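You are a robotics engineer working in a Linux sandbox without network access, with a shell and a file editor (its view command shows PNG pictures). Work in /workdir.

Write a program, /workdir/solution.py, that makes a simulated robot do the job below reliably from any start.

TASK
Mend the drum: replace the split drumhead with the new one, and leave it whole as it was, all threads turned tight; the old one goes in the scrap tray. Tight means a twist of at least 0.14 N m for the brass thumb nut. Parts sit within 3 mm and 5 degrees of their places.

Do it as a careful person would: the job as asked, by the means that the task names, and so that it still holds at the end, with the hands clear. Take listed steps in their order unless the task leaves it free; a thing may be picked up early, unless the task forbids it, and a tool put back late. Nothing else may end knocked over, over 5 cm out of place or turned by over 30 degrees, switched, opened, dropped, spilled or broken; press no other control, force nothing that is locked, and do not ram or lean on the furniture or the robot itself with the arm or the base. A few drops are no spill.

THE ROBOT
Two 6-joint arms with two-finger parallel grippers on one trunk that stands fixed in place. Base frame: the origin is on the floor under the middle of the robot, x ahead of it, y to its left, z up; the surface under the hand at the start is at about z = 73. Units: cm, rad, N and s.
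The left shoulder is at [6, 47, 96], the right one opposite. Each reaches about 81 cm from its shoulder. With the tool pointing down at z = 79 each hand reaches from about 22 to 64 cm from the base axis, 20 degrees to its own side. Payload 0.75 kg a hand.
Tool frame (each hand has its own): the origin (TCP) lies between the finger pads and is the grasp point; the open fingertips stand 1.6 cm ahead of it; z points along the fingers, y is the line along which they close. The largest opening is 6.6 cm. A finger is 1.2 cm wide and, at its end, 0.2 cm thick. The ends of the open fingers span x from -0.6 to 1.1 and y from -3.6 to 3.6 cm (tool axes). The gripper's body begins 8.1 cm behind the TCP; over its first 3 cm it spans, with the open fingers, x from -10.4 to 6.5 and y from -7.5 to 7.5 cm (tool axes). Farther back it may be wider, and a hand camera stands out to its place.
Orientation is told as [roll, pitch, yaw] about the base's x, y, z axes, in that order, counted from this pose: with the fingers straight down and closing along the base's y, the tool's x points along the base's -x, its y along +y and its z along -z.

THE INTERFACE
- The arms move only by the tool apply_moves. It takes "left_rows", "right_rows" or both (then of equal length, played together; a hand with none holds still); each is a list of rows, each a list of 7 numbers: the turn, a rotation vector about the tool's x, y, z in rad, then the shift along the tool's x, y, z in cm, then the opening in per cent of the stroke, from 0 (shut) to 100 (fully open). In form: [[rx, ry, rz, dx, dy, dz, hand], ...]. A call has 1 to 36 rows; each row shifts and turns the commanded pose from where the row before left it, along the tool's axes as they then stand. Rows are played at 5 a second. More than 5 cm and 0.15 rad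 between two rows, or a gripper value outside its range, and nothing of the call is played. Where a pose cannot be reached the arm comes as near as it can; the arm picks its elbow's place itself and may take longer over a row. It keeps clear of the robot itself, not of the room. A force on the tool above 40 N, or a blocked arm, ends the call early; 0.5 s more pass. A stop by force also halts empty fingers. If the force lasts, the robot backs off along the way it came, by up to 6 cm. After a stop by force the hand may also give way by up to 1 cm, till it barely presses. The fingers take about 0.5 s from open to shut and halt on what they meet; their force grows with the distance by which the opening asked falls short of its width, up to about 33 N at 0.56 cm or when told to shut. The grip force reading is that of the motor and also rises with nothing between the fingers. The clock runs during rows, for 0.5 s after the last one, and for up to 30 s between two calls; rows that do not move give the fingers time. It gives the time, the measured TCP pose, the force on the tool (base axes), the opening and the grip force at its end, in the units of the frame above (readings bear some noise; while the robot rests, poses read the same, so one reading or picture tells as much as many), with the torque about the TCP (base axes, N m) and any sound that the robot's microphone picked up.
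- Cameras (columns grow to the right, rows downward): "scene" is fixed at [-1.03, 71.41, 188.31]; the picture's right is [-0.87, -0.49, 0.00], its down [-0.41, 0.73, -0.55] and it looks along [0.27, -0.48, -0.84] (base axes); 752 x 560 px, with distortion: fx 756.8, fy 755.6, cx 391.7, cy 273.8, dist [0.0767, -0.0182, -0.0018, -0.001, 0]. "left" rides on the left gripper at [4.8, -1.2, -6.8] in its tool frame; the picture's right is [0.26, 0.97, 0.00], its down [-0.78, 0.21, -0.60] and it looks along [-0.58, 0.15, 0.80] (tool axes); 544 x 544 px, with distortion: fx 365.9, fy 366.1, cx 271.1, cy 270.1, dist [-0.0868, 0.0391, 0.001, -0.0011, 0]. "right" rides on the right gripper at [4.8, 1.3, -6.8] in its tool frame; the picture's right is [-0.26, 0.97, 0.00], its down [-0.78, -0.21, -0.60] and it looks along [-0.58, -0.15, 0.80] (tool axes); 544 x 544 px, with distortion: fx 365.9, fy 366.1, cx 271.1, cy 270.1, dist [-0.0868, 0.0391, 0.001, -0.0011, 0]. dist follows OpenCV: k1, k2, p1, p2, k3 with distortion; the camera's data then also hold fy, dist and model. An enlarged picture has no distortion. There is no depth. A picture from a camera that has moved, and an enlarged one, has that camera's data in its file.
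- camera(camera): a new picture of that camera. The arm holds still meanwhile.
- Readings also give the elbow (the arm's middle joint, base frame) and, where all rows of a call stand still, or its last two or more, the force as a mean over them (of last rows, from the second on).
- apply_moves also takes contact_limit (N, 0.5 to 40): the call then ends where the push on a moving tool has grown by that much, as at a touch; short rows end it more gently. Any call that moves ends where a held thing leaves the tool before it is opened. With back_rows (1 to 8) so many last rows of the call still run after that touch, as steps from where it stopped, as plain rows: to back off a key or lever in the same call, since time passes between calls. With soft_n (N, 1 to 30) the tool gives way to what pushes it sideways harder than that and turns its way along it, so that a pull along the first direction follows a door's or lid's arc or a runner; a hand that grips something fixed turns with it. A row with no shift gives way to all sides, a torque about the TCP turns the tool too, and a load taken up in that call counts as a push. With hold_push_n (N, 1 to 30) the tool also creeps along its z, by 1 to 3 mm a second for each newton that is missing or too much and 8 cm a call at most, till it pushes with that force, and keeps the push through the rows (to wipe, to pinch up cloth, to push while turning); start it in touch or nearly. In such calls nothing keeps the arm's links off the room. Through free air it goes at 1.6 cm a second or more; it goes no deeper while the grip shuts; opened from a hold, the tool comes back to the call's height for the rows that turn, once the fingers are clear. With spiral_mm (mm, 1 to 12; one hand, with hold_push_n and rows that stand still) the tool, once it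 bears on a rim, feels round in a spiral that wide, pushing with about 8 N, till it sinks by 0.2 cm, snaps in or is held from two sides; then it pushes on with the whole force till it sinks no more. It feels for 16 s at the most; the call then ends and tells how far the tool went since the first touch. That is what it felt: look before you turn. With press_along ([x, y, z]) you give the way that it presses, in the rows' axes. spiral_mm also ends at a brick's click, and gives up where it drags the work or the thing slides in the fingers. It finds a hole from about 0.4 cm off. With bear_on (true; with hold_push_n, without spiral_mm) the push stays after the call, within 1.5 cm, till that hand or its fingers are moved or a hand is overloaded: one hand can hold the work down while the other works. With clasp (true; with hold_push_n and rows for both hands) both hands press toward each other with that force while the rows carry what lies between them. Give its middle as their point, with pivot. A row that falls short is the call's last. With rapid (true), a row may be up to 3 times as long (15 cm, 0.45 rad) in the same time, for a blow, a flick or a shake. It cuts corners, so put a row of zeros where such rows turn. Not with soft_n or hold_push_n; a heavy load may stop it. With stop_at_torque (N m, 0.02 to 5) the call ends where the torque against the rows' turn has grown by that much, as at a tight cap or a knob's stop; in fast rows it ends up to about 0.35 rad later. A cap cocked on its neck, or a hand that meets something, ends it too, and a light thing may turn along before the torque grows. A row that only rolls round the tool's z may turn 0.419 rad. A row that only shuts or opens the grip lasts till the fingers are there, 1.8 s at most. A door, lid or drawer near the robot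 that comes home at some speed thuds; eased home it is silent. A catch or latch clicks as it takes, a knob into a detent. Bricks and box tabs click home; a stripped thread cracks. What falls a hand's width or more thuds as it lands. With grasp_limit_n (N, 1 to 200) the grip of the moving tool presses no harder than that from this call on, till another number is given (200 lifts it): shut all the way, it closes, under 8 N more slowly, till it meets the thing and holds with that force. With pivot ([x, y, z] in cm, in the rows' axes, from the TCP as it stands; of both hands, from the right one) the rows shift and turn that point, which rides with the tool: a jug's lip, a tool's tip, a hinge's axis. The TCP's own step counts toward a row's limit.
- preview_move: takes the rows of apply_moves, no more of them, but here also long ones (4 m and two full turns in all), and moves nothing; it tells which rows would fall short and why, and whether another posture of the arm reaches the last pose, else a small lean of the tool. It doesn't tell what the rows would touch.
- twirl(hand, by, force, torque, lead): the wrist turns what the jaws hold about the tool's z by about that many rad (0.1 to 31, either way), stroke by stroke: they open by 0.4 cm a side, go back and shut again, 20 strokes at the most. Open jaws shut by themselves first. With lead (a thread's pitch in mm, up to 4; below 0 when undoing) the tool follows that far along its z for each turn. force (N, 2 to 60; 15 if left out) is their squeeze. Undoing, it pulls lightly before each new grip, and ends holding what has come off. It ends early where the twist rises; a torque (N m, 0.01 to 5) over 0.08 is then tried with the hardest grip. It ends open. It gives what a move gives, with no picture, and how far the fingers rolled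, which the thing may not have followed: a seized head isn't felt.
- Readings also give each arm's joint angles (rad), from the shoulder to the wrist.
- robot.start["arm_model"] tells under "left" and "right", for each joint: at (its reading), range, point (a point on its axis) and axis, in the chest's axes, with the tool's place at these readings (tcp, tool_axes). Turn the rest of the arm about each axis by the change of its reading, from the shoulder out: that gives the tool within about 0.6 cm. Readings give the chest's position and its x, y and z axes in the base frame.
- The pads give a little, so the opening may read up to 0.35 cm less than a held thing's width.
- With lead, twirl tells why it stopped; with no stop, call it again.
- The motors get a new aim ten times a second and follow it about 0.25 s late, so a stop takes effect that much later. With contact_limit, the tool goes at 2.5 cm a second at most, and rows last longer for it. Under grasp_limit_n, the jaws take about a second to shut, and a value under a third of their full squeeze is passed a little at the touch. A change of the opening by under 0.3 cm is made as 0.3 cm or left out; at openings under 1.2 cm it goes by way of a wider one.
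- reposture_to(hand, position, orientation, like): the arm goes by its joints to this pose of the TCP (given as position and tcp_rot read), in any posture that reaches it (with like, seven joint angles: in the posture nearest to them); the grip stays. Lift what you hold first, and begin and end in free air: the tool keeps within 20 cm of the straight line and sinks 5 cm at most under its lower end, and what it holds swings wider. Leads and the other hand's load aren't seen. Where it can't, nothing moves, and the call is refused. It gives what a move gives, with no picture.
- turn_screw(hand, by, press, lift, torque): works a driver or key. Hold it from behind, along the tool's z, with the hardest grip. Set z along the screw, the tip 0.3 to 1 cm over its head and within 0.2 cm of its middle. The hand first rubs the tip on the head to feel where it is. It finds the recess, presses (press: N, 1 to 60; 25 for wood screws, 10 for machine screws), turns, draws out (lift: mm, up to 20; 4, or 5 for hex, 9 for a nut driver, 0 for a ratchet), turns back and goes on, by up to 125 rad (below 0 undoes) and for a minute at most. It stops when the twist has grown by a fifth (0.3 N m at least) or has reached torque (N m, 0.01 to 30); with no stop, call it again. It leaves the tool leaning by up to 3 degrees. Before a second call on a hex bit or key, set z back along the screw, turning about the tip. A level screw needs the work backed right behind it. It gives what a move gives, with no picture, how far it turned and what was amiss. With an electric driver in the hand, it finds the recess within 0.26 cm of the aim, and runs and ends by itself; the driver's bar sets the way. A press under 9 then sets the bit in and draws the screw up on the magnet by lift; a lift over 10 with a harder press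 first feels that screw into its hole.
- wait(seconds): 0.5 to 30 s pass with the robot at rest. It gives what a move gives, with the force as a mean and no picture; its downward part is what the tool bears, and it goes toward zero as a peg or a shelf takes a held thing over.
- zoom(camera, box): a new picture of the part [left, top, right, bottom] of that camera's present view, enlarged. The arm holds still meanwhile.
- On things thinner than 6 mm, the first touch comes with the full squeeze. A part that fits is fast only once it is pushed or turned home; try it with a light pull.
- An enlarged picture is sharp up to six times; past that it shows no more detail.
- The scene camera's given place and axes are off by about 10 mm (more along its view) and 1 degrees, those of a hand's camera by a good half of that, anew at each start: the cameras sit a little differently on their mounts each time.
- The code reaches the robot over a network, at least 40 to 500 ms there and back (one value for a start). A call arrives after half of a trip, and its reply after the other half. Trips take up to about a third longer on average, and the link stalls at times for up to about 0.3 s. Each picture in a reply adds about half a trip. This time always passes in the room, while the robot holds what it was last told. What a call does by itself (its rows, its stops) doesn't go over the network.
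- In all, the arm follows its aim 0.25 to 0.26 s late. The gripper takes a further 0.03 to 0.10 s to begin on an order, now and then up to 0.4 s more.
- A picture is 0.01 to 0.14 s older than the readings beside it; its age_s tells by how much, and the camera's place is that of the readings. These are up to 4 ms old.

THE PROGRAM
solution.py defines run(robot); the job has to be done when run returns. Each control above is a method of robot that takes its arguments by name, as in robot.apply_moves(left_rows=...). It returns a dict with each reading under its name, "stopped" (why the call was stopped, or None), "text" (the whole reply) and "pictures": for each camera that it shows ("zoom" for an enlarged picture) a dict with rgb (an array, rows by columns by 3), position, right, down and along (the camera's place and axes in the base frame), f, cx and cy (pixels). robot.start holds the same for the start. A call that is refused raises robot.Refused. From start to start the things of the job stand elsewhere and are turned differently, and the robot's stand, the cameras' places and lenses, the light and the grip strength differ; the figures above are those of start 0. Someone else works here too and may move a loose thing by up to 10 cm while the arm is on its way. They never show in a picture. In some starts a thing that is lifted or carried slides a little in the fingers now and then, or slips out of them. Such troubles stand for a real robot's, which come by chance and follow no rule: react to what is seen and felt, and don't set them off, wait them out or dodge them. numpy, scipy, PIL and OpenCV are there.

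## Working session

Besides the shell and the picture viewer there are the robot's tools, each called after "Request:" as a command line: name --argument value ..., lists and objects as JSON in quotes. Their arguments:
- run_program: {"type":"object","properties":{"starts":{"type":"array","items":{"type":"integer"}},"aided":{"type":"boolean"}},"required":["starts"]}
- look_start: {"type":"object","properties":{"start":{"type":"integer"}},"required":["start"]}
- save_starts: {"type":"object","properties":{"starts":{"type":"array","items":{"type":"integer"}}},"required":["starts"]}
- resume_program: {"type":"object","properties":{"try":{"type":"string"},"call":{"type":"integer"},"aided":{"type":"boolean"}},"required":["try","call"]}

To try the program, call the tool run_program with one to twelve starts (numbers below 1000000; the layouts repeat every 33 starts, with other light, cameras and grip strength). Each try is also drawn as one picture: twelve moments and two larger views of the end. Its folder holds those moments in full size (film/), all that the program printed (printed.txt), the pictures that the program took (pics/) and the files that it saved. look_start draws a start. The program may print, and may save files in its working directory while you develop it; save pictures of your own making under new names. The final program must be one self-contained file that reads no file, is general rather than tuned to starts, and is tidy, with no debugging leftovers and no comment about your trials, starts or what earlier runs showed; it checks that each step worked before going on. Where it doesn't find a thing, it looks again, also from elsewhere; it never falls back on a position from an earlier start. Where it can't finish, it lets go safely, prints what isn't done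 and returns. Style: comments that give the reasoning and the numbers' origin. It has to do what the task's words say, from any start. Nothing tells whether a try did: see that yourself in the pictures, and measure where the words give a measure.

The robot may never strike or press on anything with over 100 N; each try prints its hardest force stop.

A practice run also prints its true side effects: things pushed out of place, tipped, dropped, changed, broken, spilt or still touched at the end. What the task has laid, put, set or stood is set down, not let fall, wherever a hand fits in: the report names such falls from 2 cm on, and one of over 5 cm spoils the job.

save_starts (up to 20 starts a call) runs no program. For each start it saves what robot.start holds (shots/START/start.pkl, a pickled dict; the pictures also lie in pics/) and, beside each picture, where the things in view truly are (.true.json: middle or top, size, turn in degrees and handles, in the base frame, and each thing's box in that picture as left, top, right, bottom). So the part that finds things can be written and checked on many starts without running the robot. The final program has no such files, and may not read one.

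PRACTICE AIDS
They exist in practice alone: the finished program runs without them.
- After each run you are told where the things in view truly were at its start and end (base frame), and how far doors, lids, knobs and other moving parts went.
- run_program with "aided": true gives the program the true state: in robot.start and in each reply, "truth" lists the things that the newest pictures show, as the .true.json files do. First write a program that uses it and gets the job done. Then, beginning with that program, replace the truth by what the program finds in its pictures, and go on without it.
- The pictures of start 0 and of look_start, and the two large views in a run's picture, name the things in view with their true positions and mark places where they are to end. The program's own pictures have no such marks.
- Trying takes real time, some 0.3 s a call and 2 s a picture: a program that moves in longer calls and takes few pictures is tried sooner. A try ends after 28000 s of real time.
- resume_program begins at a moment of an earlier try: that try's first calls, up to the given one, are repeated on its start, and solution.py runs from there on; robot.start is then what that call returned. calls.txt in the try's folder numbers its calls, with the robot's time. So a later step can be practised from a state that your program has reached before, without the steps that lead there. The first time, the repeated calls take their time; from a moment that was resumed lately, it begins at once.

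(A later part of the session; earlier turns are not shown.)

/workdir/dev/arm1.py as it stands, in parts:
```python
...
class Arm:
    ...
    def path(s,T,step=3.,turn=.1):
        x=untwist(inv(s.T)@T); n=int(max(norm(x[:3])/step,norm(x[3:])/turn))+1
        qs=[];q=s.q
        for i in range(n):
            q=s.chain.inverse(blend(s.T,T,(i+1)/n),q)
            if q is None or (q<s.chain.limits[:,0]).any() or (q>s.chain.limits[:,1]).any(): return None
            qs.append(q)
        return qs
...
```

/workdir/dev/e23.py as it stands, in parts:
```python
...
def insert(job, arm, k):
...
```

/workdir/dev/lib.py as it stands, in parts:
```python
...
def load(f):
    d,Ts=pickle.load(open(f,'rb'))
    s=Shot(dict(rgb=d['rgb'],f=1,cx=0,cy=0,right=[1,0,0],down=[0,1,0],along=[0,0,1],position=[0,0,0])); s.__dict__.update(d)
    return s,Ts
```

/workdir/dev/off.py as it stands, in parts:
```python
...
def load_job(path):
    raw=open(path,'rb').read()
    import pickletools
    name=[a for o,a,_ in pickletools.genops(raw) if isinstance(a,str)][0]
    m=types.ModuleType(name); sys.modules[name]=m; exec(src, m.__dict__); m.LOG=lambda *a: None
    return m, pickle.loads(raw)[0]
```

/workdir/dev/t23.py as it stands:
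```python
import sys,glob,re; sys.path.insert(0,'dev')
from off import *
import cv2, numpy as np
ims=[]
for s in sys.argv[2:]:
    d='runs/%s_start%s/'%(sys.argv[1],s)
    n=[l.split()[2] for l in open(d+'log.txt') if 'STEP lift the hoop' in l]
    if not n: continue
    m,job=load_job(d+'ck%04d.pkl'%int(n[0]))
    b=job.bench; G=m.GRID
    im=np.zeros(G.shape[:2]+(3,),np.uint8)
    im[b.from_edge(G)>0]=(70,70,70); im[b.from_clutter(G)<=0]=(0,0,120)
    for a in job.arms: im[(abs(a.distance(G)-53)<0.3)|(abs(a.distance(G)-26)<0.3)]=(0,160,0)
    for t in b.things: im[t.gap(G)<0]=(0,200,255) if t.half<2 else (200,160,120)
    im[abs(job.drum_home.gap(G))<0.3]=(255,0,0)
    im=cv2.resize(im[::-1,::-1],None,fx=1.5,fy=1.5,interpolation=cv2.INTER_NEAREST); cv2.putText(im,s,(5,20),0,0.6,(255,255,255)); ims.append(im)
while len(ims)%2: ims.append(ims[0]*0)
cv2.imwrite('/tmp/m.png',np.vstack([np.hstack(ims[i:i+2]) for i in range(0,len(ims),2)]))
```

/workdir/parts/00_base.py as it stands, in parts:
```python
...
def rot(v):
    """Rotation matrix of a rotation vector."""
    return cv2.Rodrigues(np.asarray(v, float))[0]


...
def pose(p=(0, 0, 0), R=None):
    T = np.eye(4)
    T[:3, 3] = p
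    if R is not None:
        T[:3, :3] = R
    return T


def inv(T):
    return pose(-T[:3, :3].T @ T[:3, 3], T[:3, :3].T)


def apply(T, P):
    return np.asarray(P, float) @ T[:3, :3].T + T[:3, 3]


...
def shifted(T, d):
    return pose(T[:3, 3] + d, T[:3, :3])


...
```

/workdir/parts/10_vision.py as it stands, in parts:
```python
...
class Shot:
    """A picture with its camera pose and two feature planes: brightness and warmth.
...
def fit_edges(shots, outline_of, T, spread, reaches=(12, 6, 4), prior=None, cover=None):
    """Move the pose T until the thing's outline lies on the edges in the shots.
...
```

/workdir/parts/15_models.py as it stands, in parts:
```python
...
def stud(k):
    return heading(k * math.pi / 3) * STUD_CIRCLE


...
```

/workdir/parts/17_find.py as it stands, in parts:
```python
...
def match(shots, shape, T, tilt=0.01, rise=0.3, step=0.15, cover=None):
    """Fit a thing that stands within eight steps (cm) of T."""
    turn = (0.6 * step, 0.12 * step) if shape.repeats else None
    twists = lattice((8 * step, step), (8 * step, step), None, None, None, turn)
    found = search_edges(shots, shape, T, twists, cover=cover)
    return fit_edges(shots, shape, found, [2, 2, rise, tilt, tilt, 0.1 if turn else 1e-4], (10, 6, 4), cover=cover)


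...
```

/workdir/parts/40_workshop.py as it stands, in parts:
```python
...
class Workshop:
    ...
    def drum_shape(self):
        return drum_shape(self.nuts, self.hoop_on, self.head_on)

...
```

```bash
cd /workdir && cat parts/20_arm.py parts/18_bench.py; cat dev/t24.py; cat dev/dbg.py
```

```text
# ---------------------------------------------------------------- the arms

class Trouble(Exception):
    """A step that did not work and could not be put right."""


class Arm:
    """One arm, moved in true coordinates.

    Friction gives each joint a dead band: it moves only once its command leads it by BAND, and
    gravity shifts that band by SAG. Every move therefore adds the lead that its direction needs,
    and `lead` remembers where the command was left. Both tables come from stepping the joints.
    """

    BAND = np.array([0.0015, 0.012, 0.007, 0.003, 0.0035, 0.0025])
    SAG = np.array([0.0, 0.014, -0.007, 0.0, 0.006, 0.0])
    SLIP = np.array([0.0012, 0.002, 0.002, 0.003, 0.003, 0.004])  # least step a joint makes
    ELBOW_LEAST = 0.5                                             # the arm is straight at 0.2

    def __init__(self, robot, side, start):
        self.robot, self.side = robot, side
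        self.sign = 1 if side == "left" else -1
        self.chain = Chain(start["arm_model"][side], np.array(start["chest position"]))
        self.offset, self.lead, self.opening = np.zeros(6), np.zeros(6), 100.0
        self.load = NOTHING  # points of what the hand holds (tool frame)
        self.nut = ORIGIN    # the foot of the nut that it last closed on (tool frame)
        self.read(start)
        self.stated_mount = inv(self.chain.forward(self.q)[0]) @ Shot(start["pictures"][side]).T
        self.mount = self.stated_mount

    def read(self, reply):
        key = self.side + "_"
        turn = Rotation.from_euler("xyz", reply[key + "tcp_rot"]).as_matrix()
        self.q = np.array(reply[key + "joint angles"])[Chain.JOINTS]
        self.refine(pose(reply[key + "position"], turn @ TOOL_DOWN))
        self.width, self.force = reply[key + "width"], np.array(reply[key + "force"])
        self.reply = reply

    def refine(self, stated):
        """The stated pose is told more finely than the joint angles, so take them from it."""
        q = self.chain.inverse(stated, self.q)
        if q is not None and np.abs(q - self.q).max() < 0.1:
            self.q = q

    @property
    def T(self):
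        return self.chain.forward(self.q + self.offset)[0]

    def call(self, control, **arguments):
        self.read(getattr(self.robot, control)(**arguments))
        if self.reply["stopped"]:
            self.lead = self.SAG.copy()  # a stop sets the command to where the arm is
        return self.reply

    def drifted(self, before, joints=slice(6)):
        """Resting joints creep or get pushed, while their command stays."""
        most = np.maximum(self.BAND, np.abs(self.lead))
        self.lead[joints] = np.clip(self.lead + before - self.q, -most, most)[joints]

    def picture(self):
        shot, before = Shot(self.robot.camera(camera=self.side)["pictures"][self.side]), self.q
        self.refine(shot.T @ inv(self.stated_mount))
        self.drifted(before)
        shot.q, shot.T = self.q, self.T @ self.mount
        return shot

    def look(self):
        return self.masked(self.picture())

    def masked(self, shot):
        """The shot with the fingers and what they hold marked as covering the view."""
        for hull in (*finger_hulls(self.width), self.load):
            shot.hide(apply(self.T, hull))
        return shot

    def solve(self, T, q=None):
        """Joint readings for the true pose T, or None where that is too near a limit."""
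        q = self.chain.inverse(T, (self.q if q is None else q) + self.offset)
        if q is None:
            return None
        q = q - self.offset
        low, high = self.chain.limits.T
        usable = (q > low + 0.05).all() and (q < high - 0.05).all()
        return q if usable and q[2] > self.ELBOW_LEAST and q[4] > 0.15 else None

    def posture(self, T):
        """Joint readings for T with the elbow up and the wrist bent down or aside, or None."""
        toward = self.toward(T[:3, 3] - 20 * T[:3, 2]) * self.chain.axes[0, 2]  # the wrist is 20 cm back
        for forearm in (0.0, 1.3, -1.3):
            for roll in (0.0, 2.0, -2.0):
                q = self.solve(T, np.array([toward, 0.4, 1.4, forearm, 1.3, roll]))
                if q is not None and abs(q[3]) < 2.0:
                    return q
        return None

    def through(self, poses):
        """The posture for the first of the poses from which the others follow in turn, or None."""
        first = q = self.posture(poses[0])
        for T in poses[1:]:
            before, q = q, None if q is None else self.solve(T, q)
            if q is None or np.abs(q - before).max() > 1.0:
                return None
        return first

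    def line(self, poses, step, turn):
        """Joint way points for straight lines through the poses, or None."""
        way, q, A = [], self.q, self.T
        for B in poses:
            x = untwist(inv(A) @ B)
            n = int(max(norm(x[:3]) / step, norm(x[3:]) / turn)) + 1
            for i in range(1, n + 1):
                q = self.solve(blend(A, B, i / n), q)
                if q is None:
                    return None
                way.append(q)
            A = B
        return way

    def rows(self, way):
        """Rows that take the joints through the way points; also the lead they end with."""
        lead, last, rows = np.clip(self.lead, -self.BAND, self.BAND), self.q.copy(), []
        A = self.chain.forward(self.q + self.lead - self.SAG)[0]
        for q in way:
            moving = np.abs(q - last) > self.SLIP / 2
            lead[moving] = (np.sign(q - last) * self.BAND)[moving]
            last[moving] = q[moving]
            B = self.chain.forward(q + lead - self.SAG)[0]
            x = untwist(inv(A) @ B)
            n = int(max(norm(x[:3]) / 4.9, norm(x[3:]) / 0.148)) + 1  # a row's limits
            for i in range(n):
                y = untwist(inv(blend(A, B, i / n)) @ blend(A, B, (i + 1) / n))
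                rows.append([*map(float, y[3:]), *map(float, y[:3]), self.opening])
            A = B
        return rows, lead

    def follow(self, way, touching=False, **options):
        """Play the way points; returns why that was stopped, or None. Where they end in a touch,
        what the joints fall short by is further lead."""
        rows, self.lead = self.rows(way)
        for i in range(0, len(rows), 36):
            reply = self.call("apply_moves", **{self.side + "_rows": rows[i:i + 36]}, **options)
            if reply["stopped"]:
                return reply["stopped"]
        if touching:
            self.lead += way[-1] - self.q
        return None

    def move(self, *poses, step=3.5, turn=0.12, width=None, **options):
        """Go in straight lines through the poses, `step` cm a row (five rows a second)."""
        way = self.line(poses, step, turn)
        if way is None:
            raise Trouble(f"the {self.side} hand cannot reach {poses[-1][:3, 3].round(1)}")
        if width is not None:
            self.opening = 100 * width / STROKE
        return self.follow(way, **options)

    def rise(self, by, step=1.0):
        """Go straight up, or up and toward the shoulder where that is out of reach."""
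        inward = -heading(self.toward(self.T[:3, 3]))
        goals = [shifted(self.T, by * (UP + slope * inward)) for slope in (0, 0.3, 0.6, 1.0)]
        return self.move(next((T for T in goals if self.solve(T) is not None), goals[0]), step=step)

    def swing(self, *stops, width=None, pace=1.0):
        """Go through these joint readings in straight lines of the joints."""
        way = []
        for a, b in zip((self.q,) + stops, stops):
            travel = norm(self.chain.forward(b)[0][:3, 3] - self.chain.forward(a)[0][:3, 3])
            n = int(max(travel / 3.5, np.abs(b - a).max() / 0.12) / pace) + 1
            way += [a + (b - a) * i / n for i in range(1, n + 1)]
        if width is not None:
            self.opening = 100 * width / STROKE
        return self.follow(way)

    def settle(self, T, within=(0.1, 0.1, 0.15), angle=0.02, tries=6, point=ORIGIN, onward=None):
        """Trim until `point` (tool frame) is where T puts it, within so much along each of the
        tool's axes, or along `onward` instead of z. Joints move in small jumps, so each trim moves
        only those joints whose jump helps more than its scatter harms."""
        axes = T[:3, :3] if onward is None else np.c_[T[:3, :2], onward]
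        weight = np.kron(np.eye(2), np.linalg.inv(axes)) / np.r_[within, angle, angle, 2 * angle][:, None]
        for attempt in range(tries + 1):
            now, J = self.chain.forward(self.q + self.offset)
            e = weight @ np.r_[apply(T, point) - apply(now, point), rotvec(T[:3, :3] @ now[:3, :3].T)]
            if np.abs(e).max() < 1 or attempt == tries:
                LOG('   settled', attempt, e)  #dbg
                return np.abs(e).max() < 1
            J[:3] += np.cross(J[3:].T, now[:3, :3] @ point).T
            J = weight @ J
            options = []
            for bits in range(1, 64):
                used = np.array([bits >> i & 1 for i in range(6)], bool)
                d = np.zeros(6)
                d[used] = np.linalg.lstsq(J[:, used], e, rcond=None)[0]
                d = np.sign(d) * np.maximum(np.abs(d), self.SLIP)
                scatter = J * self.SLIP * np.where(d * self.lead < 0, 1.0, 0.5)
                options.append((norm(J @ d - e) ** 2 + (scatter[:, used] ** 2).sum(), bits, d))
            q0, l0 = self.q, self.lead  #dbg
            self.follow([self.q + min(options)[2]])
            TRIM(self.side, l0, min(options)[2], self.q - q0)  #dbg

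    def sinking(self, point):
        """How the joints and `point` (tool frame) move per cm that the shoulder alone lowers it."""
        T, J = self.chain.forward(self.q + self.offset)
        v = J[:3, 1] + np.cross(J[3:, 1], T[:3, :3] @ point)
        return np.eye(6)[1] / -v[2], v / -v[2]

    def sink(self, by, step=0.15):
        """Go down with the shoulder alone: where several joints start together, each breaks loose
        at its own moment and the tool strays by millimetres."""
        d, n = self.sinking(ORIGIN)[0] * by, math.ceil(abs(by) / step)
        return self.follow([self.q + d * (i + 1) / n for i in range(n)], touching=by > 0)

    def feel_round(self):
        """Let the robot feel for the hole under a light push."""
        self.call("apply_moves", **{self.side + "_rows": [[0.0] * 6 + [self.opening]] * 2}, hold_push_n=3, spiral_mm=4)
        self.lead = self.SAG.copy()

    def wrist(self, rows, **options):
        """Play rows that leave the arm's other joints alone; if those get pushed, their lead changes."""
        before = self.q
        stopped = self.call("apply_moves", **{self.side + "_rows": rows}, **options)["stopped"]
        if not stopped:
            self.drifted(before, slice(5))
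        return stopped

    def hand(self, width, force=None):
        self.opening = 100 * width / STROKE
        self.wrist([[0.0] * 6 + [self.opening]], **({} if force is None else {"grasp_limit_n": force}))
        return self.width

    def roll(self, angle, pace=0.41, **options):
        """Turn the wrist alone, `pace` rad a row; returns why that was stopped, or None."""
        n = max(math.ceil(abs(angle) / pace), 1)
        return self.wrist([[0.0, 0.0, float(angle) / n, 0.0, 0.0, 0.0, self.opening]] * n, **options)

    @property
    def rolled(self):
        """The wrist's turn from its middle, counted about the tool's z."""
        return -self.sign * self.q[5]

    def upright(self, p, rolled):
        """The pose with the fingers straight down at p and the wrist rolled about that far."""
        return downward(p, self.toward(p) - rolled + self.sign * self.offset[5])

    def plumb(self, p):
        """The pose with the fingers straight down at p, turned as they are now."""
        return downward(p, bearing(-self.T[:3, 0]))

    def viewing(self, target, distance, lean, yaw=0.0, roll=0.0):
        """The tool pose that shows the target between the open fingertips."""
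        R = rot(UP * self.toward(target)) @ rot([0, -lean, 0]) @ rot(UP * yaw) @ rot([roll, 0, 0]) @ TOOL_DOWN
        eye = self.mount[:3, 3]
        return pose(target - R @ (eye + distance * unit(np.array([0.5, 0, TIP]) - eye)), R)

    def toward(self, p):
        return bearing(p[:2] - self.chain.shoulder[:2])

    def distance(self, P):
        return np.linalg.norm(P[..., :2] - self.chain.shoulder[:2], axis=-1)


# ---------------------------------------------------------------- room on the table

PLATFORM_EDGE, PLATFORM_TOP = 19.5, 83.5  # the robot's own stand
CLUTTER_TOP = 100.0                       # whatever is not part of the job is taken to be this tall

# Corners of the gripper's rail, motor housing, camera and wrist (tool frame).
GRIPPER = np.array([[x, y, z] for xs, ys, zs in (((-2.0, 2.3), (-7.5, -4, 4, 7.5), (-7.5, -10)),
                                                 ((-11, -6), (-3, 3), (-8.5, -13.5)),
                                                 ((4, 8.5), (-3.5, 3.5), (-6, -10)),
                                                 ((-4, 4), (-4, 4), (-15, -20, -24)))
                    for x in xs for y in ys for z in zs])


class Thing:
    """Something that stands on the table: its pose, its footprint and its height."""

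    def __init__(self, T, half, top, square=False):
        self.T, self.half, self.top, self.square = T, half, top, square

    @property
    def at(self):
        return self.T[:3, 3]

    def gap(self, P):
        """Level distance from the footprint to each point; below zero inside it."""
        o = (P[..., :2] - self.at[:2]) @ self.T[:2, :2]
        if not self.square:
            return np.linalg.norm(o, axis=-1) - self.half
        o = np.abs(o) - self.half
        return np.linalg.norm(np.maximum(o, 0), axis=-1) + np.minimum(o.max(-1), 0)


class Bench:
    """The table's edges, the things of the job, and the clutter that has to be left alone."""

    def __init__(self, bare, things):
        self.things = things
        for thing in things:
            bare = bare | (thing.gap(GRID) < 3.5)  # with the strip that it hides from the cameras
        _, labels, stats, _ = cv2.connectedComponentsWithStats(
            cv2.morphologyEx(bare.astype(np.uint8), cv2.MORPH_OPEN, np.ones((9, 9))))
        top = labels == 1 + stats[1:, cv2.CC_STAT_AREA].argmax()
        # Floor of the table's colour makes bulges, so each edge is taken where most of it lies.
        columns = top[:, top.sum(0) > 40]
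        self.near = max(GRID_X[int(np.percentile(columns.argmax(0), 75))], PLATFORM_EDGE + 1.5)
        rows = top[(GRID_X > self.near + 3) & (GRID_X < self.near + 35)]
        self.right = GRID_Y[int(np.percentile(rows.argmax(1), 80))]
        self.left = GRID_Y[-1 - int(np.percentile(rows[:, ::-1].argmax(1), 80))]
        clutter = ~bare & (self.from_edge(GRID) > 4)
        clutter = cv2.morphologyEx(clutter.astype(np.uint8), cv2.MORPH_OPEN, np.ones((4, 4)))
        self.clutter = cv2.distanceTransform(1 - clutter, cv2.DIST_L2, 5) * CELL

    def from_edge(self, P):
        return np.minimum(P[..., 0] - self.near, np.minimum(P[..., 1] - self.right, self.left - P[..., 1]))

    def from_clutter(self, P):
        i = np.round((P[..., :2] - GRID[0, 0]) / CELL).astype(int)
        return self.clutter[np.clip(i[..., 0], 0, len(GRID_X) - 1), np.clip(i[..., 1], 0, len(GRID_Y) - 1)]

    def room(self, P, besides=()):
        """Level distance from each point to the nearest thing or clutter."""
        return np.min([self.from_clutter(P)] + [t.gap(P) for t in self.things if t not in besides], 0)

    def clearance(self, P, besides=()):
        """How far the nearest of the points stays from everything, over it or beside it."""
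        z = P[:, 2]
        gaps = [z - TABLE, np.maximum(P[:, 0] - PLATFORM_EDGE, z - PLATFORM_TOP),
                np.maximum(self.from_clutter(P), z - CLUTTER_TOP)]
        gaps += [np.maximum(t.gap(P), z - TABLE - t.top) for t in self.things if t not in besides]
        return float(np.min(gaps))
import sys,glob,re,pickle; sys.path.insert(0,'dev')
from off import *
import numpy as np, math
m,job=load_job(glob.glob('runs/057_start33/ck*.pkl')[0])
res=[]
for d in sorted(glob.glob('runs/057_start*/'))+sorted(glob.glob('runs/055_start*/')):
    for l in open(d+'log.txt'):
        g=re.match(r'\[(\d+)\] pull \[([^\]]*)\] gap ([-\d.]+)',l)
        if not g: continue
        dd,Ts=pickle.load(open(d+'k%03d_pull.pkl'%int(g[1]),'rb'))
        step=np.array(g[2].split(),float); gap=float(g[3])
        if step[2]<0.55: continue
        shot=m.Shot.__new__(m.Shot); shot.__dict__.update(dd); shot.prepare() if hasattr(shot,'prepare') else None
        res.append((d,shot,Ts[0],step,gap,l))
        break
    break
print([a for a in dir(m.Shot) if not a.startswith('__')]); import inspect


import pickle, sys, time, os
np.set_printoptions(precision=3, suppress=True, linewidth=190)
class Rec:
    """Development wrapper: counts calls, keeps a log."""
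    def __init__(s, robot, n=0):
        s._r, s.n, s.start, s.Refused = robot, n, robot.start, robot.Refused
        s.t = 0; s.truth = robot.start.get('truth')
    def __getattr__(s, name):
        f = getattr(s._r, name)
        def g(**k):
            r = f(**k); s.n += 1; s.t = r.get('time_s', s.t); s.truth = r.get('truth', s.truth)
            extra = [l for l in r['text'].split('\n') if not l.startswith(('time_s', 'left_', 'right_', 'chest', 'taken', 'stops so far')) and 'joints allow' not in l and 'times; it' not in l]
            if r['stopped'] or extra: LOG('   call', s.n, name, '|', r['stopped'], '|', ' / '.join(extra))
            return r
        return g
    def __getstate__(s): return {}
    def __setstate__(s, d): pass
def LOG(*a):
    with open('log.txt', 'a') as f: print(*a, file=f)
NP = [0]
def keep(shot, name, *draw):
    NP[0] += 1
    k = 1
    im = shot.rgb[:, :, ::-1].copy()
    for outline, T in draw:
        for u in edge_samples(shot, outline, T)[0]:
            im[int(round(u[1])), int(round(u[0]))] = (0, 255, 0)
    name = name.replace(' ', '')
    cv2.imwrite(f'k{NP[0]:03d}_{name}.jpg', im, [cv2.IMWRITE_JPEG_QUALITY, 93])
    d = {a: b for a, b in shot.__dict__.items() if a not in ('light', 'warmth', 'planes')}
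    pickle.dump((d, [T for _, T in draw]), open(f'k{NP[0]:03d}_{name}.pkl', 'wb'))
    with open('log.txt', 'a') as f: f.write(f'[{NP[0]}] ')
def things(robot, name):
    return [t for t in (robot.truth or []) if name in t['name']]
def brief(robot, *names):
    return ' ; '.join(f"{t['name'][-9:]} {t['centre']} y{t['yaw']} t{t['tilt']}" for n in names for t in things(robot, n) if 'centre' in t)
import types, base64, zlib
def _register():
    m = types.ModuleType(__name__); m.__dict__.update(globals()); sys.modules[__name__] = m
def near_truth(robot, name, T):
    t = [t for t in things(robot, name) if 'centre' in t]
    t = min(t, key=lambda t: norm(np.array(t['centre'][:2]) - T[:2, 3])) if t else None
    return t and f"{t['centre']} y{t['yaw']} t{t['tilt']}"
def checkpoint(job, note=''):
    _register(); robot = job.arms[0].robot
    replies = [a.reply for a in job.arms]
    for a in job.arms: a.reply = {k: v for k, v in a.reply.items() if k not in ('pictures', 'truth')}
    pickle.dump((job, robot.n), open(f'ck{robot.n:04d}.pkl', 'wb'))
    LOG('== checkpoint', robot.n, 't', robot.t, note)
def restore(robot):
    _register()
    job, n = pickle.loads(zlib.decompress(base64.b64decode(CK)))
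    robot = Rec(robot, n)
    for a in job.arms: a.robot = robot
    return job
def TRIM(side, *a):
    with open('trim.txt', 'a') as f: print(side, *np.round(np.concatenate(a) * 1000, 2), file=f)
def rel_yaw(arm):
    robot = arm.robot
    if not robot.truth: return ''
    robot.camera(camera=arm.side)
    t = [t for t in things(robot, 'nut') if 'centre' in t]; s = things(robot, 'shell')
    if not t or not s: return ''
    t = min(t, key=lambda t: norm(np.array(t['centre'][:2]) - arm.T[:2, 3]))
    return f"rel {wrap(t['yaw'] - s[0]['yaw'], 360)} shell {s[0]['yaw']}"
```

```bash
cd /workdir && grep -n "pull" -B14 -A6 runs/057_start35/log.txt | grep -v "settled\|close \|^--" | cut -c1-200 | tail -42; cat dev/off.py; grep -h "pull \[" runs/057_start*/log.txt | sed 's/.*pull \[//' | awk '{print $3,$5}' | tr -d ']' | sort -n | awk '{printf "%s/%s ", $1,$2}'
```

```text
77-   nut 5 0.93 109 lift 0.439 in tool [ 0.073 -0.011  2.665] [46.7, -26.0, 80.0] y89.0 t0  [45.3, -15.7, 76.2] y-112.0 t0
80-   nut 5 0.94 109 lift 0.53 in tool [ 0.109 -0.003  2.554] [46.7, -26.0, 80.0] y61.0 t0  [45.3, -15.7, 76.2] y-112.0 t0
83-   nut 5 0.94 109 lift 0.614 in tool [-0.011 -0.003  2.533] [46.7, -26.0, 80.1] y32.0 t0  [45.3, -15.7, 76.2] y-112.0 t0
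86:[26] pull [ 0.011 -0.002  1.088] gap 1.24 2.06 [46.6, -26.0, 81.2] y4.0 t0 rum shell [45.3, -15.7, 76.2] y-112.0 t0
87-[27] held [0.92, 0.92] 109 [-0.01  -0.     2.533] -> [-0.031 -0.     2.553]
88-go right [ 46.   -35.    78.45] rise 3 3 0.3
89-[28] held [0.85, 0.87] 109 [-0.031 -0.     2.553] -> [-0.07 -0.    2.79]
90-set down [ 0.094 -0.085 -0.019] [-0.7  0.4  2.9]
92-stood [ 46.061 -35.108  73.   ] [46.1, -35.0, 74.2] y-128.0 t0
113-   nut 3 0.93 109 lift 0.359 in tool [0.117 0.015 2.601] [35.6, -11.6, 79.9] y117.0 t0  [45.2, -15.6, 76.2] y-113.0 t0
116-   nut 3 0.94 109 lift 0.45 in tool [0.197 0.012 2.453] [35.6, -11.6, 80.0] y85.0 t0  [45.1, -15.6, 76.2] y-113.0 t0
119-   nut 3 0.94 106 lift 0.54 in tool [ 0.247 -0.065  2.369] [35.5, -11.5, 80.1] y55.0 t0  [45.1, -15.6, 76.2] y-113.0 t0
122-   nut 3 0.93 109 lift 0.625 in tool [0.03  0.015 2.443] [35.6, -11.5, 80.1] y27.0 t0  [45.1, -15.6, 76.2] y-113.0 t0
125:[41] pull [0.006 0.099 1.091] gap 1.11 2.07 [35.5, -11.5, 81.3] y-2.0 t0 rum shell [45.1, -15.6, 76.2] y-113.0 t0
126-[42] held [0.91, 0.91] 109 [0.033 0.    2.443] -> [0.005 0.001 2.431]
127-go right [29.   -5.   78.45] rise 3 3 0.5
128-[43] held [0.87, 0.89] 109 [0.005 0.001 2.431] -> [ 0.    -0.003  2.451]
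129-set down [0.108 0.03  0.07 ] [-4.6 -8.5  3.9]
131-stood [29.031 -4.982 73.   ] [29.1, -5.0, 74.2] y67.0 t0
152-   nut 0 0.89 109 lift 0.348 in tool [ 0.128 -0.012  2.902] [55.0, -19.7, 79.8] y125.0 t0  [44.9, -17.2, 76.2] y-104.0 t0
155-   nut 0 0.9 108 lift 0.442 in tool [0.399 0.101 2.503] [54.9, -19.6, 79.9] y94.0 t0  [44.6, -17.8, 76.2] y-100.0 t0
158-   nut 0 0.88 108 lift 0.539 in tool [0.029 0.017 2.195] [54.8, -19.5, 80.0] y65.0 t0  [44.5, -17.8, 76.2] y-99.0 t0
161-   nut 0 0.81 108 lift 0.606 in tool [-0.019  0.013  3.022] [54.8, -19.3, 80.1] y35.0 t0  [44.5, -17.7, 76.2] y-99.0 t0
164:[56] pull [-0.101 -0.123  0.615] gap 0.26 2.06 [54.6, -19.3, 80.7] y4.0 t1 rum shell [44.4, -17.7, 76.2] y-99.0 t0
165:[57] pull [-0.043  0.052  2.366] gap 2.13 2.06 [54.7, -19.1, 82.3] y4.0 t1 rum shell [44.4, -17.7, 76.2] y-99.0 t0
166-[58] held [0.91, 0.91] 109 [-0.038  0.     2.349] -> [-0.062 -0.     2.459]
167-go right [ 55.999 -33.     78.45 ] rise 3 3 1.8
168-[59] held [0.93, 0.92] 109 [-0.062 -0.     2.459] -> [-0.079 -0.01   2.487]
169-set down [-0.024 -0.151 -0.088] [-1.5 -0.8  4.5]
171-stood [ 55.969 -33.19   73.   ] [56.1, -33.0, 74.2] y-83.0 t0
186-   nut 2 0.92 109 lift 0.278 in tool [ 0.157 -0.022  2.838] [40.1, -7.7, 79.7] y-155.0 t0  [44.0, -17.3, 76.2] y-98.0 t0
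189-   nut 2 0.94 109 lift 0.373 in tool [0.078 0.04  2.742] [40.1, -7.6, 79.8] y176.0 t0  [43.8, -17.4, 76.2] y-99.0 t0
192-   nut 2 0.9 108 lift 0.47 in tool [ 0.198 -0.075  2.624] [40.0, -7.7, 79.9] y146.0 t0  [43.7, -17.4, 76.2] y-99.0 t0
195-   nut 2 0.89 108 lift 0.56 in tool [-0.097  0.084  2.158] [40.0, -7.7, 80.0] y116.0 t0  [43.7, -17.4, 76.2] y-99.0 t0
198:[70] pull [-0.249  0.142  0.59 ] gap 0.01 2.07 [39.8, -8.0, 80.6] y86.0 t2 rum shell [43.6, -17.6, 76.4] y-98.0 t2
199:[71] pull [-0.039  0.061  2.133] gap 1.75 2.11 [39.8, -7.8, 82.1] y85.0 t7 rum shell [43.5, -16.9, 77.0] y-99.0 t7
200-[72] held [0.57, 0.57] 109 [ 0.021 -0.     2.479] -> [0.004 0.072 2.656]
201-go right [ 30.   -31.    78.45] rise 6 3 1.3
202-   call 357 apply_moves | None | heard: thud, thud, thud, thud
203-!! retrieve 2 [ 30.223 -29.726  79.852]
204-go right [ 36.501 -20.619  96.553] rise 3 3 2.0
205-[73] locate drum 0.14 276 [ 7.916  2.293  0.006  0.001  0.    -0.475]
import sys, pickle, types
src=open('/workdir/solution.py').read()
src=src[:src.index("CK = ")] if "CK = " in src else src
import glob
def load_job(path):
    raw=open(path,'rb').read()
    import pickletools
    name=[a for o,a,_ in pickletools.genops(raw) if isinstance(a,str)][0]
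    m=types.ModuleType(name); sys.modules[name]=m; exec(src, m.__dict__); m.LOG=lambda *a: None
    return m, pickle.loads(raw)[0]
0.421/0.26 0.433/0.16 0.444/0.49 0.449/0.24 0.471/0.44 0.477/0.22 0.501/0.55 0.506/0.33 0.519/0.57 0.59/gap 0.615/0.26 0.616/0.33 0.638/0.57 0.643/0.3 0.661/0.52 0.664/0.33 0.667/0.55 0.671/0.17 0.698/0.52 0.705/0.32 0.713/0.81 0.726/0.48 0.73/gap 0.749/0.55 0.761/0.56 0.767/0.54 0.767/0.57 0.81/gap 0.821/0.74 0.821/0.84 0.843/0.66 0.861/0.57 0.861/0.67 0.869/0.82 0.883/0.58 0.892/0.66 0.908/0.82 0.909/0.71 0.911/1.04 0.933/1.03 0.941/0.73 0.946/1.04 0.954/0.86 0.955/1.01 0.958/0.52 0.962/0.56 0.975/1.07 0.98/gap 0.982/1.0 0.992/0.93 1.009/0.91 1.018/1.04 1.033/1.14 1.058/0.95 1.064/0.96 1.069/1.09 1.069/1.18 1.073/1.27 1.078/1.01 1.088/1.24 1.091/1.11 1.098/1.03 1.101/1.04 1.125/1.06 1.134/1.2 1.153/1.18 1.187/1.07 1.199/1.08 1.236/1.16 1.248/0.97 1.419/1.33 2.028/1.66 2.046/1.68 2.069/1.53 2.092/1.97 2.103/1.56 2.133/1.75 2.262/1.95 2.321/0.6 2.345/1.83 2.347/2.39 2.366/2.13 2.485/1.74 2.613/1.93 
```

```bash
cd /workdir && cat > dev/t24.py <<'EOF'
import sys,glob,re,pickle; sys.path.insert(0,'dev')
from off import *
import numpy as np, math, cv2
np.set_printoptions(precision=2, suppress=True, linewidth=190)
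m,job=load_job(glob.glob('runs/057_start33/ck*.pkl')[0])
def mk(dd):
    shot=m.Shot.__new__(m.Shot); shot.__dict__.update(dd)
    x = cv2.GaussianBlur(shot.rgb.astype(np.float32), (0, 0), 0.8)
    shot.light = np.sqrt(x.mean(2) / 64)
    shot.warmth = (x[..., 0] - x[..., 2]) / (x[..., 0] + x[..., 2] + 30)
    shot.planes = np.dstack([shot.light, shot.warmth])
    return shot
shape=m.drum_shape({},True,True)
out=[]
for d in sorted(glob.glob('runs/057_start*/'))+sorted(glob.glob('runs/055_start*/')):
    for l in open(d+'log.txt'):
        g=re.match(r'\[(\d+)\] pull \[([^\]]*)\] gap ([-\d.]+)',l)
        if not g: continue
        dd,Ts=pickle.load(open(d+'k%03d_pull.pkl'%int(g[1]),'rb'))
        step=np.array(g[2].split(),float); gap=float(g[3])
        if step[2]<0.55: continue
        shot=mk(dd)
        ear=m.shifted(Ts[0], -m.UP*(step[2]-gap))
        drum=ear@m.pose(-m.stud(0)-m.UP*m.EAR_TOP)
        hinge=m.pose([-m.SHELL_R,0,0])
        tipped=drum@hinge@m.pose(R=m.rot([0,-step[2]/(m.STUD_CIRCLE+m.SHELL_R),0]))@m.inv(hinge)
        p=m.stud(0)+m.UP*m.EAR_TOP
        tipped=m.shifted(tipped, m.apply(drum,p)+ear[:3,:3]@step-m.apply(tipped,p))
        r=[]
        for T in (drum,tipped):
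            f=m.match([shot],shape,T,tilt=0.01,rise=0.12,step=0.1)
            f2=m.fit_edges([shot],shape,T,[0.15,0.15,0.12,0.01,0.01,0.015],(12,6,4))
            r+= [f.share,f2.share]
        t=re.search(r't(\d+)\s*$',l)[1]
        out.append((r[1]-r[3],d[5:-1],g[1],round(step[2],2),gap,np.array(r),t))
out.sort(key=lambda o:o[0])
for o in out[:14]: print(*o)
print(len(out), np.percentile([o[5] for o in out],[2,10,50,90,98],axis=0))
EOF
python3 dev/t24.py; sed -n 1,108p parts/17_find.py | grep -n "def match" -A16
```

```text
-0.392193968066233 057_start35 71 2.13 1.75 [0.683 0.484 0.899 0.876] 7
-0.13218770654329148 057_start35 70 0.59 0.01 [0.736 0.809 0.941 0.941] 2
0.0035714285714285587 057_start43 76 1.15 1.18 [0.528 0.486 0.51  0.482] 0
0.04397759103641452 057_start41 85 0.89 0.66 [0.853 0.873 0.794 0.829] 0
0.05567528735632188 057_start42 11 0.73 0.74 [0.897 0.906 0.82  0.851] 0
0.06685527099463973 057_start39 72 0.93 1.03 [0.823 0.533 0.659 0.466] 0
0.07859272510435311 057_start35 56 0.62 0.26 [0.885 0.862 0.781 0.783] 0
0.10144927536231885 057_start37 40 0.86 0.67 [0.812 0.797 0.706 0.696] 0
0.16041538566646174 057_start38 54 0.75 0.55 [0.941 0.933 0.744 0.772] 0
0.1649484536082474 057_start43 42 0.64 0.57 [0.907 0.907 0.781 0.742] 0
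0.17043898509867106 057_start43 91 0.67 0.17 [0.851 0.862 0.584 0.691] 0
0.17479478512795754 057_start44 58 0.88 0.58 [0.789 0.789 0.551 0.615] 0
0.17490266546870326 057_start43 12 1.1 1.04 [0.857 0.873 0.698 0.698] 0
0.17925194071983064 057_start44 88 0.77 0.57 [0.881 0.872 0.72  0.692] 0
75 [[0.698 0.508 0.343 0.282]
 [0.816 0.793 0.436 0.404]
 [0.885 0.885 0.646 0.58 ]
 [0.97  0.965 0.79  0.754]
 [0.986 0.99  0.865 0.864]]
59:def match(shots, shape, T, tilt=0.01, rise=0.3, step=0.15, cover=None):
60-    """Fit a thing that stands within eight steps (cm) of T."""
61-    turn = (0.6 * step, 0.12 * step) if shape.repeats else None
62-    twists = lattice((8 * step, step), (8 * step, step), None, None, None, turn)
63-    found = search_edges(shots, shape, T, twists, cover=cover)
64-    return fit_edges(shots, shape, found, [2, 2, rise, tilt, tilt, 0.1 if turn else 1e-4], (10, 6, 4), cover=cover)
65-
66-
67:def match_turned(shot, shape, T, pivot, swing, **looseness):
68-    """Like `match`, for a thing that may also have turned by `swing` about a point of its own."""
69-    best = Fit(T)
70-    for turn in sorted(np.arange(-int(swing / 0.08), int(swing / 0.08) + 1) * 0.08, key=abs):
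71-        fit = match([shot], shape, T @ flat(*pivot, turn) @ pose(-pivot), **looseness)
72-        if fit.share > best.share + 0.02:
73-            best = fit
74-        if best.share > 0.88:  # a fit that is off by an ear's width stays under 0.75
75-            break
76-    return best
77-
78-
79-def find(shot, shape, near, within, others=(), **looseness):
80-    """The best fit of the shape within so far of the pose `near`, and clear of the other things."""
81-    best, allowed = Fit(near), np.linalg.norm(GRID - near[:2, 3], axis=-1) < within
82-    for thing in others:
83-        allowed &= thing.gap(GRID) > 0
```

```bash
cd /workdir && grep -h "^bench" runs/057_start*/log.txt | cut -c1-150; cat parts/70_hoop.py
```

```text
bench [43.722 -3.467] [ 40.469 -32.767] [33.449 27.405] 21.0 -70.0 69.5
bench [41.176 -4.166] [ 49.7   -30.382] [44.127 23.031] 26.5 -75.0 65.0
bench [ 46.214 -15.225] [ 36.781 -44.789] [42.039 24.697] 22.0 -81.0 61.0
bench [44.27  -7.753] [ 37.903 -32.773] [38.413 30.049] 22.5 -75.0 65.5
bench [36.193 -9.906] [ 40.784 -39.36 ] [55.015 23.453] 25.5 -80.5 59.5
bench [43.269 -0.335] [ 45.72  -32.849] [42.711 30.462] 22.0 -69.5 70.5
bench [39.922 -9.217] [ 45.424 -37.98 ] [39.674 25.712] 22.5 -73.5 65.0
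bench [42.128 -6.992] [ 45.206 -36.792] [54.325 27.155] 22.0 -75.0 65.5
bench [ 39.126 -16.175] [ 40.3   -45.675] [35.032 19.564] 21.5 -84.5 56.5
bench [40.755 -2.835] [ 40.092 -34.966] [42.084 31.065] 21.0 -70.0 70.0
bench [ 44.507 -16.722] [ 40.719 -39.884] [40.76  11.371] 22.5 -79.5 60.0
bench [47.628 -3.623] [ 47.475 -31.782] [55.764 30.051] 27.0 -70.5 70.0


# ---------------------------------------------------------------- the hoop

HOOP_CORNERS = np.array([heading(a) * EAR_END + UP * RING_TOP for a in np.arange(12) * math.pi / 6])
STUD_RISE = STUD_TOP - RING_TOP  # how high the hoop stands where its ears rest on the studs


class Hoops(Nuts):

    def __init__(self, robot):
        super().__init__(robot)
        self.hoop = None  # where it lies while it is neither seated on the drum nor in a hand

    def hoop_grips(self, T):
        """The arms and wall grips that reach a hoop at T, the handiest first: near the arm's own
        shoulder, and so that the hand stands off to its own side and leaves the view to the other."""
        def cost(option):
            arm, G = option[0], T @ option[1]
            return (arm.distance(G[:3, 3]) - 0.6 * arm.sign * (G[1, 3] - T[1, 3])
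                    + abs(wrap(arm.toward(G[:3, 3]) - bearing(-G[:3, 0]))))
        return sorted((o for o in self.wall_grips() if self.followed(o[0], [T @ o[1]])), key=cost)

    def hoop_place(self, arm, grip):
        """A free place on the table where this grip can lay the hoop, or None."""
        G = self.drum.T @ grip
        for spot in self.free_spots(arm, heading(arm.sign * 0.9) * 75, EAR_END + 2, HOOP_OUT + 3, HOOP_IN)[::5]:
            turn = arm.toward(spot) - arm.toward(self.drum.at)
            T = flat(spot[0], spot[1], TABLE - RING_TOP, bearing(self.drum.T[:3, 0]) + turn)
            if self.followed(arm, [T @ grip]) and self.bench.clearance(apply(T @ grip, GRIPPER)) > 2:
                return T
        return None

    def leave_hoop(self, arm, T):
        """Let go of the hoop, or note that it has slipped out, at about the pose T."""
        z = TABLE + STUD_RISE / 2 if self.drum.gap(T[:3, 3]) < 0 else TABLE - RING_TOP
        self.hoop = Thing(levelled(T, z), EAR_END, z + HOOP_TOP - TABLE)
        self.bench.things.append(self.hoop)
        self.let_go(arm, WALL_OPEN)

    def take_hoop(self):
        """Lift the hoop, off the drum or the table, by a grip that reaches both. Returns the arm and
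        its tool's pose in the hoop's frame."""
        for _ in range(5):
            if self.hoop_on:
                self.locate(self.drum, self.drum_shape, "drum")
                thing, shape, looseness = self.drum, self.drum_shape, {}
            else:  # one that has slipped may lie askew on the studs
                thing, shape, looseness = self.hoop, HOOP, dict(tilt=0.04, rise=0.5)
                T = self.locate(thing, shape, "hoop", tilt=0.06, rise=1.0)[0]
                thing.T = levelled(T, T[2, 3])
            on_drum = self.drum.gap(thing.at) < 0
            arm, grip = next(((arm, grip) for arm, grip in self.hoop_grips(self.drum.T)
                              if self.followed(arm, [thing.T @ grip])
                              and (not on_drum or self.hoop_place(arm, grip) is not None)), (None, None))
            if arm is None:
                raise Trouble("there is no way for a hand to carry the hoop")
            if not self.grip_wall(arm, thing, shape, grip, **looseness):
                continue
            if not self.hoop_on:
                self.bench.things.remove(thing)
            grip, self.hoop_on, self.drum.top = inv(thing.T) @ arm.T, False, STUD_TOP
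            stopped = arm.rise(2.5, 0.4) or arm.rise(3)
            LOG('lifted', arm.width, brief(arm.robot, 'hoop', 'shell'))  #dbg
            if holds_wall(arm) and not stopped:
                arm.load = apply(inv(grip), HOOP_CORNERS)
                return arm, grip
            if holds_wall(arm):
                arm.move(thing.T @ grip, step=0.4)
            self.leave_hoop(arm, thing.T)
        raise Trouble("the hoop could not be lifted")

    def lay_hoop(self, arm, grip):
        """Lay the held hoop on the table; False where it slipped out over the drum."""
        place = self.hoop_place(arm, grip)
        if place is None:
            raise Trouble("there is no room on the table for the hoop")
        G = place @ downward(grip[:3, 3], bearing(-grip[:3, 0]))
        self.go(arm, arm.posture(shifted(G, UP * 5)), pace=0.7)
        if holds_wall(arm):
            arm.move(shifted(G, UP * 0.8), step=1.2)
            arm.move(shifted(G, -UP * 0.2), step=0.25)
        LOG('laid', arm.width, (arm.T @ inv(grip))[:3, 3], brief(arm.robot, 'hoop', 'shell'))  #dbg
        self.leave_hoop(arm, arm.T @ inv(grip))
        return self.drum.gap(self.hoop.at) > EAR_END

    def park_hoop(self):
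        if not any(self.lay_hoop(*self.take_hoop()) for _ in range(3)):
            raise Trouble("the hoop could not be laid aside")

    def see_hoop(self, arm, grip, drum):
        """The free hand's view of the held hoop over the drum: the tool's pose in the hoop's frame
        and the drum's pose, each None where it is not to be seen."""
        shot = self.watched(arm)
        hoop = match_turned(shot, HOOP, arm.T @ inv(grip), grip[:3, 3], 0.25, tilt=0.03, rise=0.4)
        fit = fit_edges([shot], self.drum_shape, drum, [1, 1, 0.02, 0.002, 0.002, 0.1], (6, 4), cover=(HOOP, hoop.T))
        keep(shot, 'hoop', (HOOP, hoop.T)); LOG('see hoop', round(hoop.share, 2), round(fit.share, 2), untwist(inv(fit.T) @ hoop.T), untwist(inv(drum) @ fit.T), brief(arm.robot, 'hoop', 'shell'))  #dbg
        return (inv(hoop.T) @ arm.T if hoop.share > SEEN else None,
                levelled(fit.T, drum[2, 3]) if fit.share > 0.6 else None)

    def lower_hoop(self, arm, grip, drum):
        """Lower the ears onto the studs; False where they stay on top. The holes clear the studs
        by under 2 mm, and the arm errs most along its reach, so the hoop is swept to and fro that
        way while it sinks. It is not pressed: it could wedge on the head."""
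        G = drum @ grip
        reach, middle = heading(arm.toward(G[:3, 3])), apply(inv(grip), UP * RING_TOP)
        arm.move(shifted(G, UP * (STUD_RISE + 0.4)), step=0.3)
        arm.settle(shifted(G, UP * (STUD_RISE + 0.3)), (0.12, 0.12, 0.25), 0.005, tries=4, point=middle)
        sweep = [reach * a + UP * z for a, z in ((-0.3, 1.35), (0.3, 1.1), (-0.3, 0.9), (0.3, 0.75), (0, 0.7))]
        circle = [heading(a) * 0.3 + UP * 0.7 for a in np.arange(1, 9) * math.pi / 4] + [UP * 0.7]
        for way in (sweep, circle):
            arm.move(*[shifted(G, d) for d in way], step=0.15, touching=True)
            LOG('lowered', untwist(inv(drum) @ arm.T @ inv(grip)), arm.force, brief(arm.robot, 'hoop', 'shell', 'new'))  #dbg
            if arm.T[2, 3] - G[2, 3] < STUD_RISE - 0.25:
                return True
        return False

    def set_hoop(self, arm, grip):
        """Let the held hoop down over the studs. Where that fails it is laid aside again, for a
        fresh look at the drum and a fresh grip."""
        self.watch(arm, [shifted(self.drum.T @ grip, UP * z) for z in (0, 7)])
        drum = self.drum_in(self.watched(arm))
        if drum is not None:
            self.go(arm, arm.posture(shifted(drum @ grip, UP * 6)), pace=0.7, company=True)
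        for _ in range(4):
            if drum is None or not holds_wall(arm):
                break
            arm.move(shifted(drum @ grip, UP * (STUD_RISE + 1.2)), step=0.6)
            seen, drum = self.see_hoop(arm, grip, drum)
            if seen is None or drum is None:
                break
            grip = seen
            if self.lower_hoop(arm, grip, drum) and holds_wall(arm):
                self.let_go(arm, WALL_OPEN)
                self.hoop_on, self.drum.T, self.drum.top = True, levelled(drum, TABLE), EAR_TOP + NUT_H + THREAD
                return True
            arm.rise(1.5, 0.4)
        if holds_wall(arm):
            arm.rise(3)
            self.lay_hoop(arm, grip)
        else:
            self.leave_hoop(arm, arm.T @ inv(grip))
        return False

    def put_hoop_on(self):
        for _ in range(4):
            if self.drum.gap(self.hoop.at) > 0:
                self.locate(self.drum, self.drum_shape, "drum")
            if self.set_hoop(*self.take_hoop()):
                return
        raise Trouble("the hoop does not go over the studs")

    def hoop_seat(self):
        """How far the hoop's highest side stands over its seat, and the way toward that side."""
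        T, shot = self.locate(self.drum, self.drum_shape, "drum", tilt=0.03)
        T = fit_edges([shot], HOOP, T, [1, 1, 1, 0.05, 0.05, 0.1], (8, 4, 3)).T
        LOG('seat', round(T[2, 3] - TABLE, 2), round(lean_of(T), 3), brief(self.arms[0].robot, 'hoop', 'new', 'shell'))  #dbg
        return T[2, 3] - TABLE + HOOP_IN * lean_of(T), -unit(T[:3, 2] * [1, 1, 0])

    def nudge_hoop(self, way):
        """Push the hoop that way with one open finger, till the drum slides along a little."""
        for arm, grip in self.hoop_grips(self.drum.T):
            G = shifted(self.drum.T @ grip, UP * 0.3)
            across, q = G[:3, 1] @ way, arm.posture(shifted(G, UP * 4))
            if abs(across) > 0.9 and q is not None:
                self.go(arm, q, WALL_OPEN)
                arm.move(G, step=1.0)
                arm.move(shifted(G, np.sign(across) * G[:3, 1] * 1.8), G, step=0.3)
                arm.move(shifted(G, UP * 4), step=1.5)
                return

    def drum_in(self, shot):
        """The drum's pose as this picture tells it, or None where it has been moved."""
        fit = match([shot], self.drum_shape, self.drum.T)
        LOG('drum in', round(fit.share, 2), untwist(inv(self.drum.T) @ fit.T))  #dbg
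        return levelled(fit.T, fit.T[2, 3]) if fit.share > SEEN - 0.1 else None
```

```bash
cd /workdir && python3 dev/t23.py 057 33 34 37 40 42 43 >/dev/null; echo ok
```

```text
ok
```

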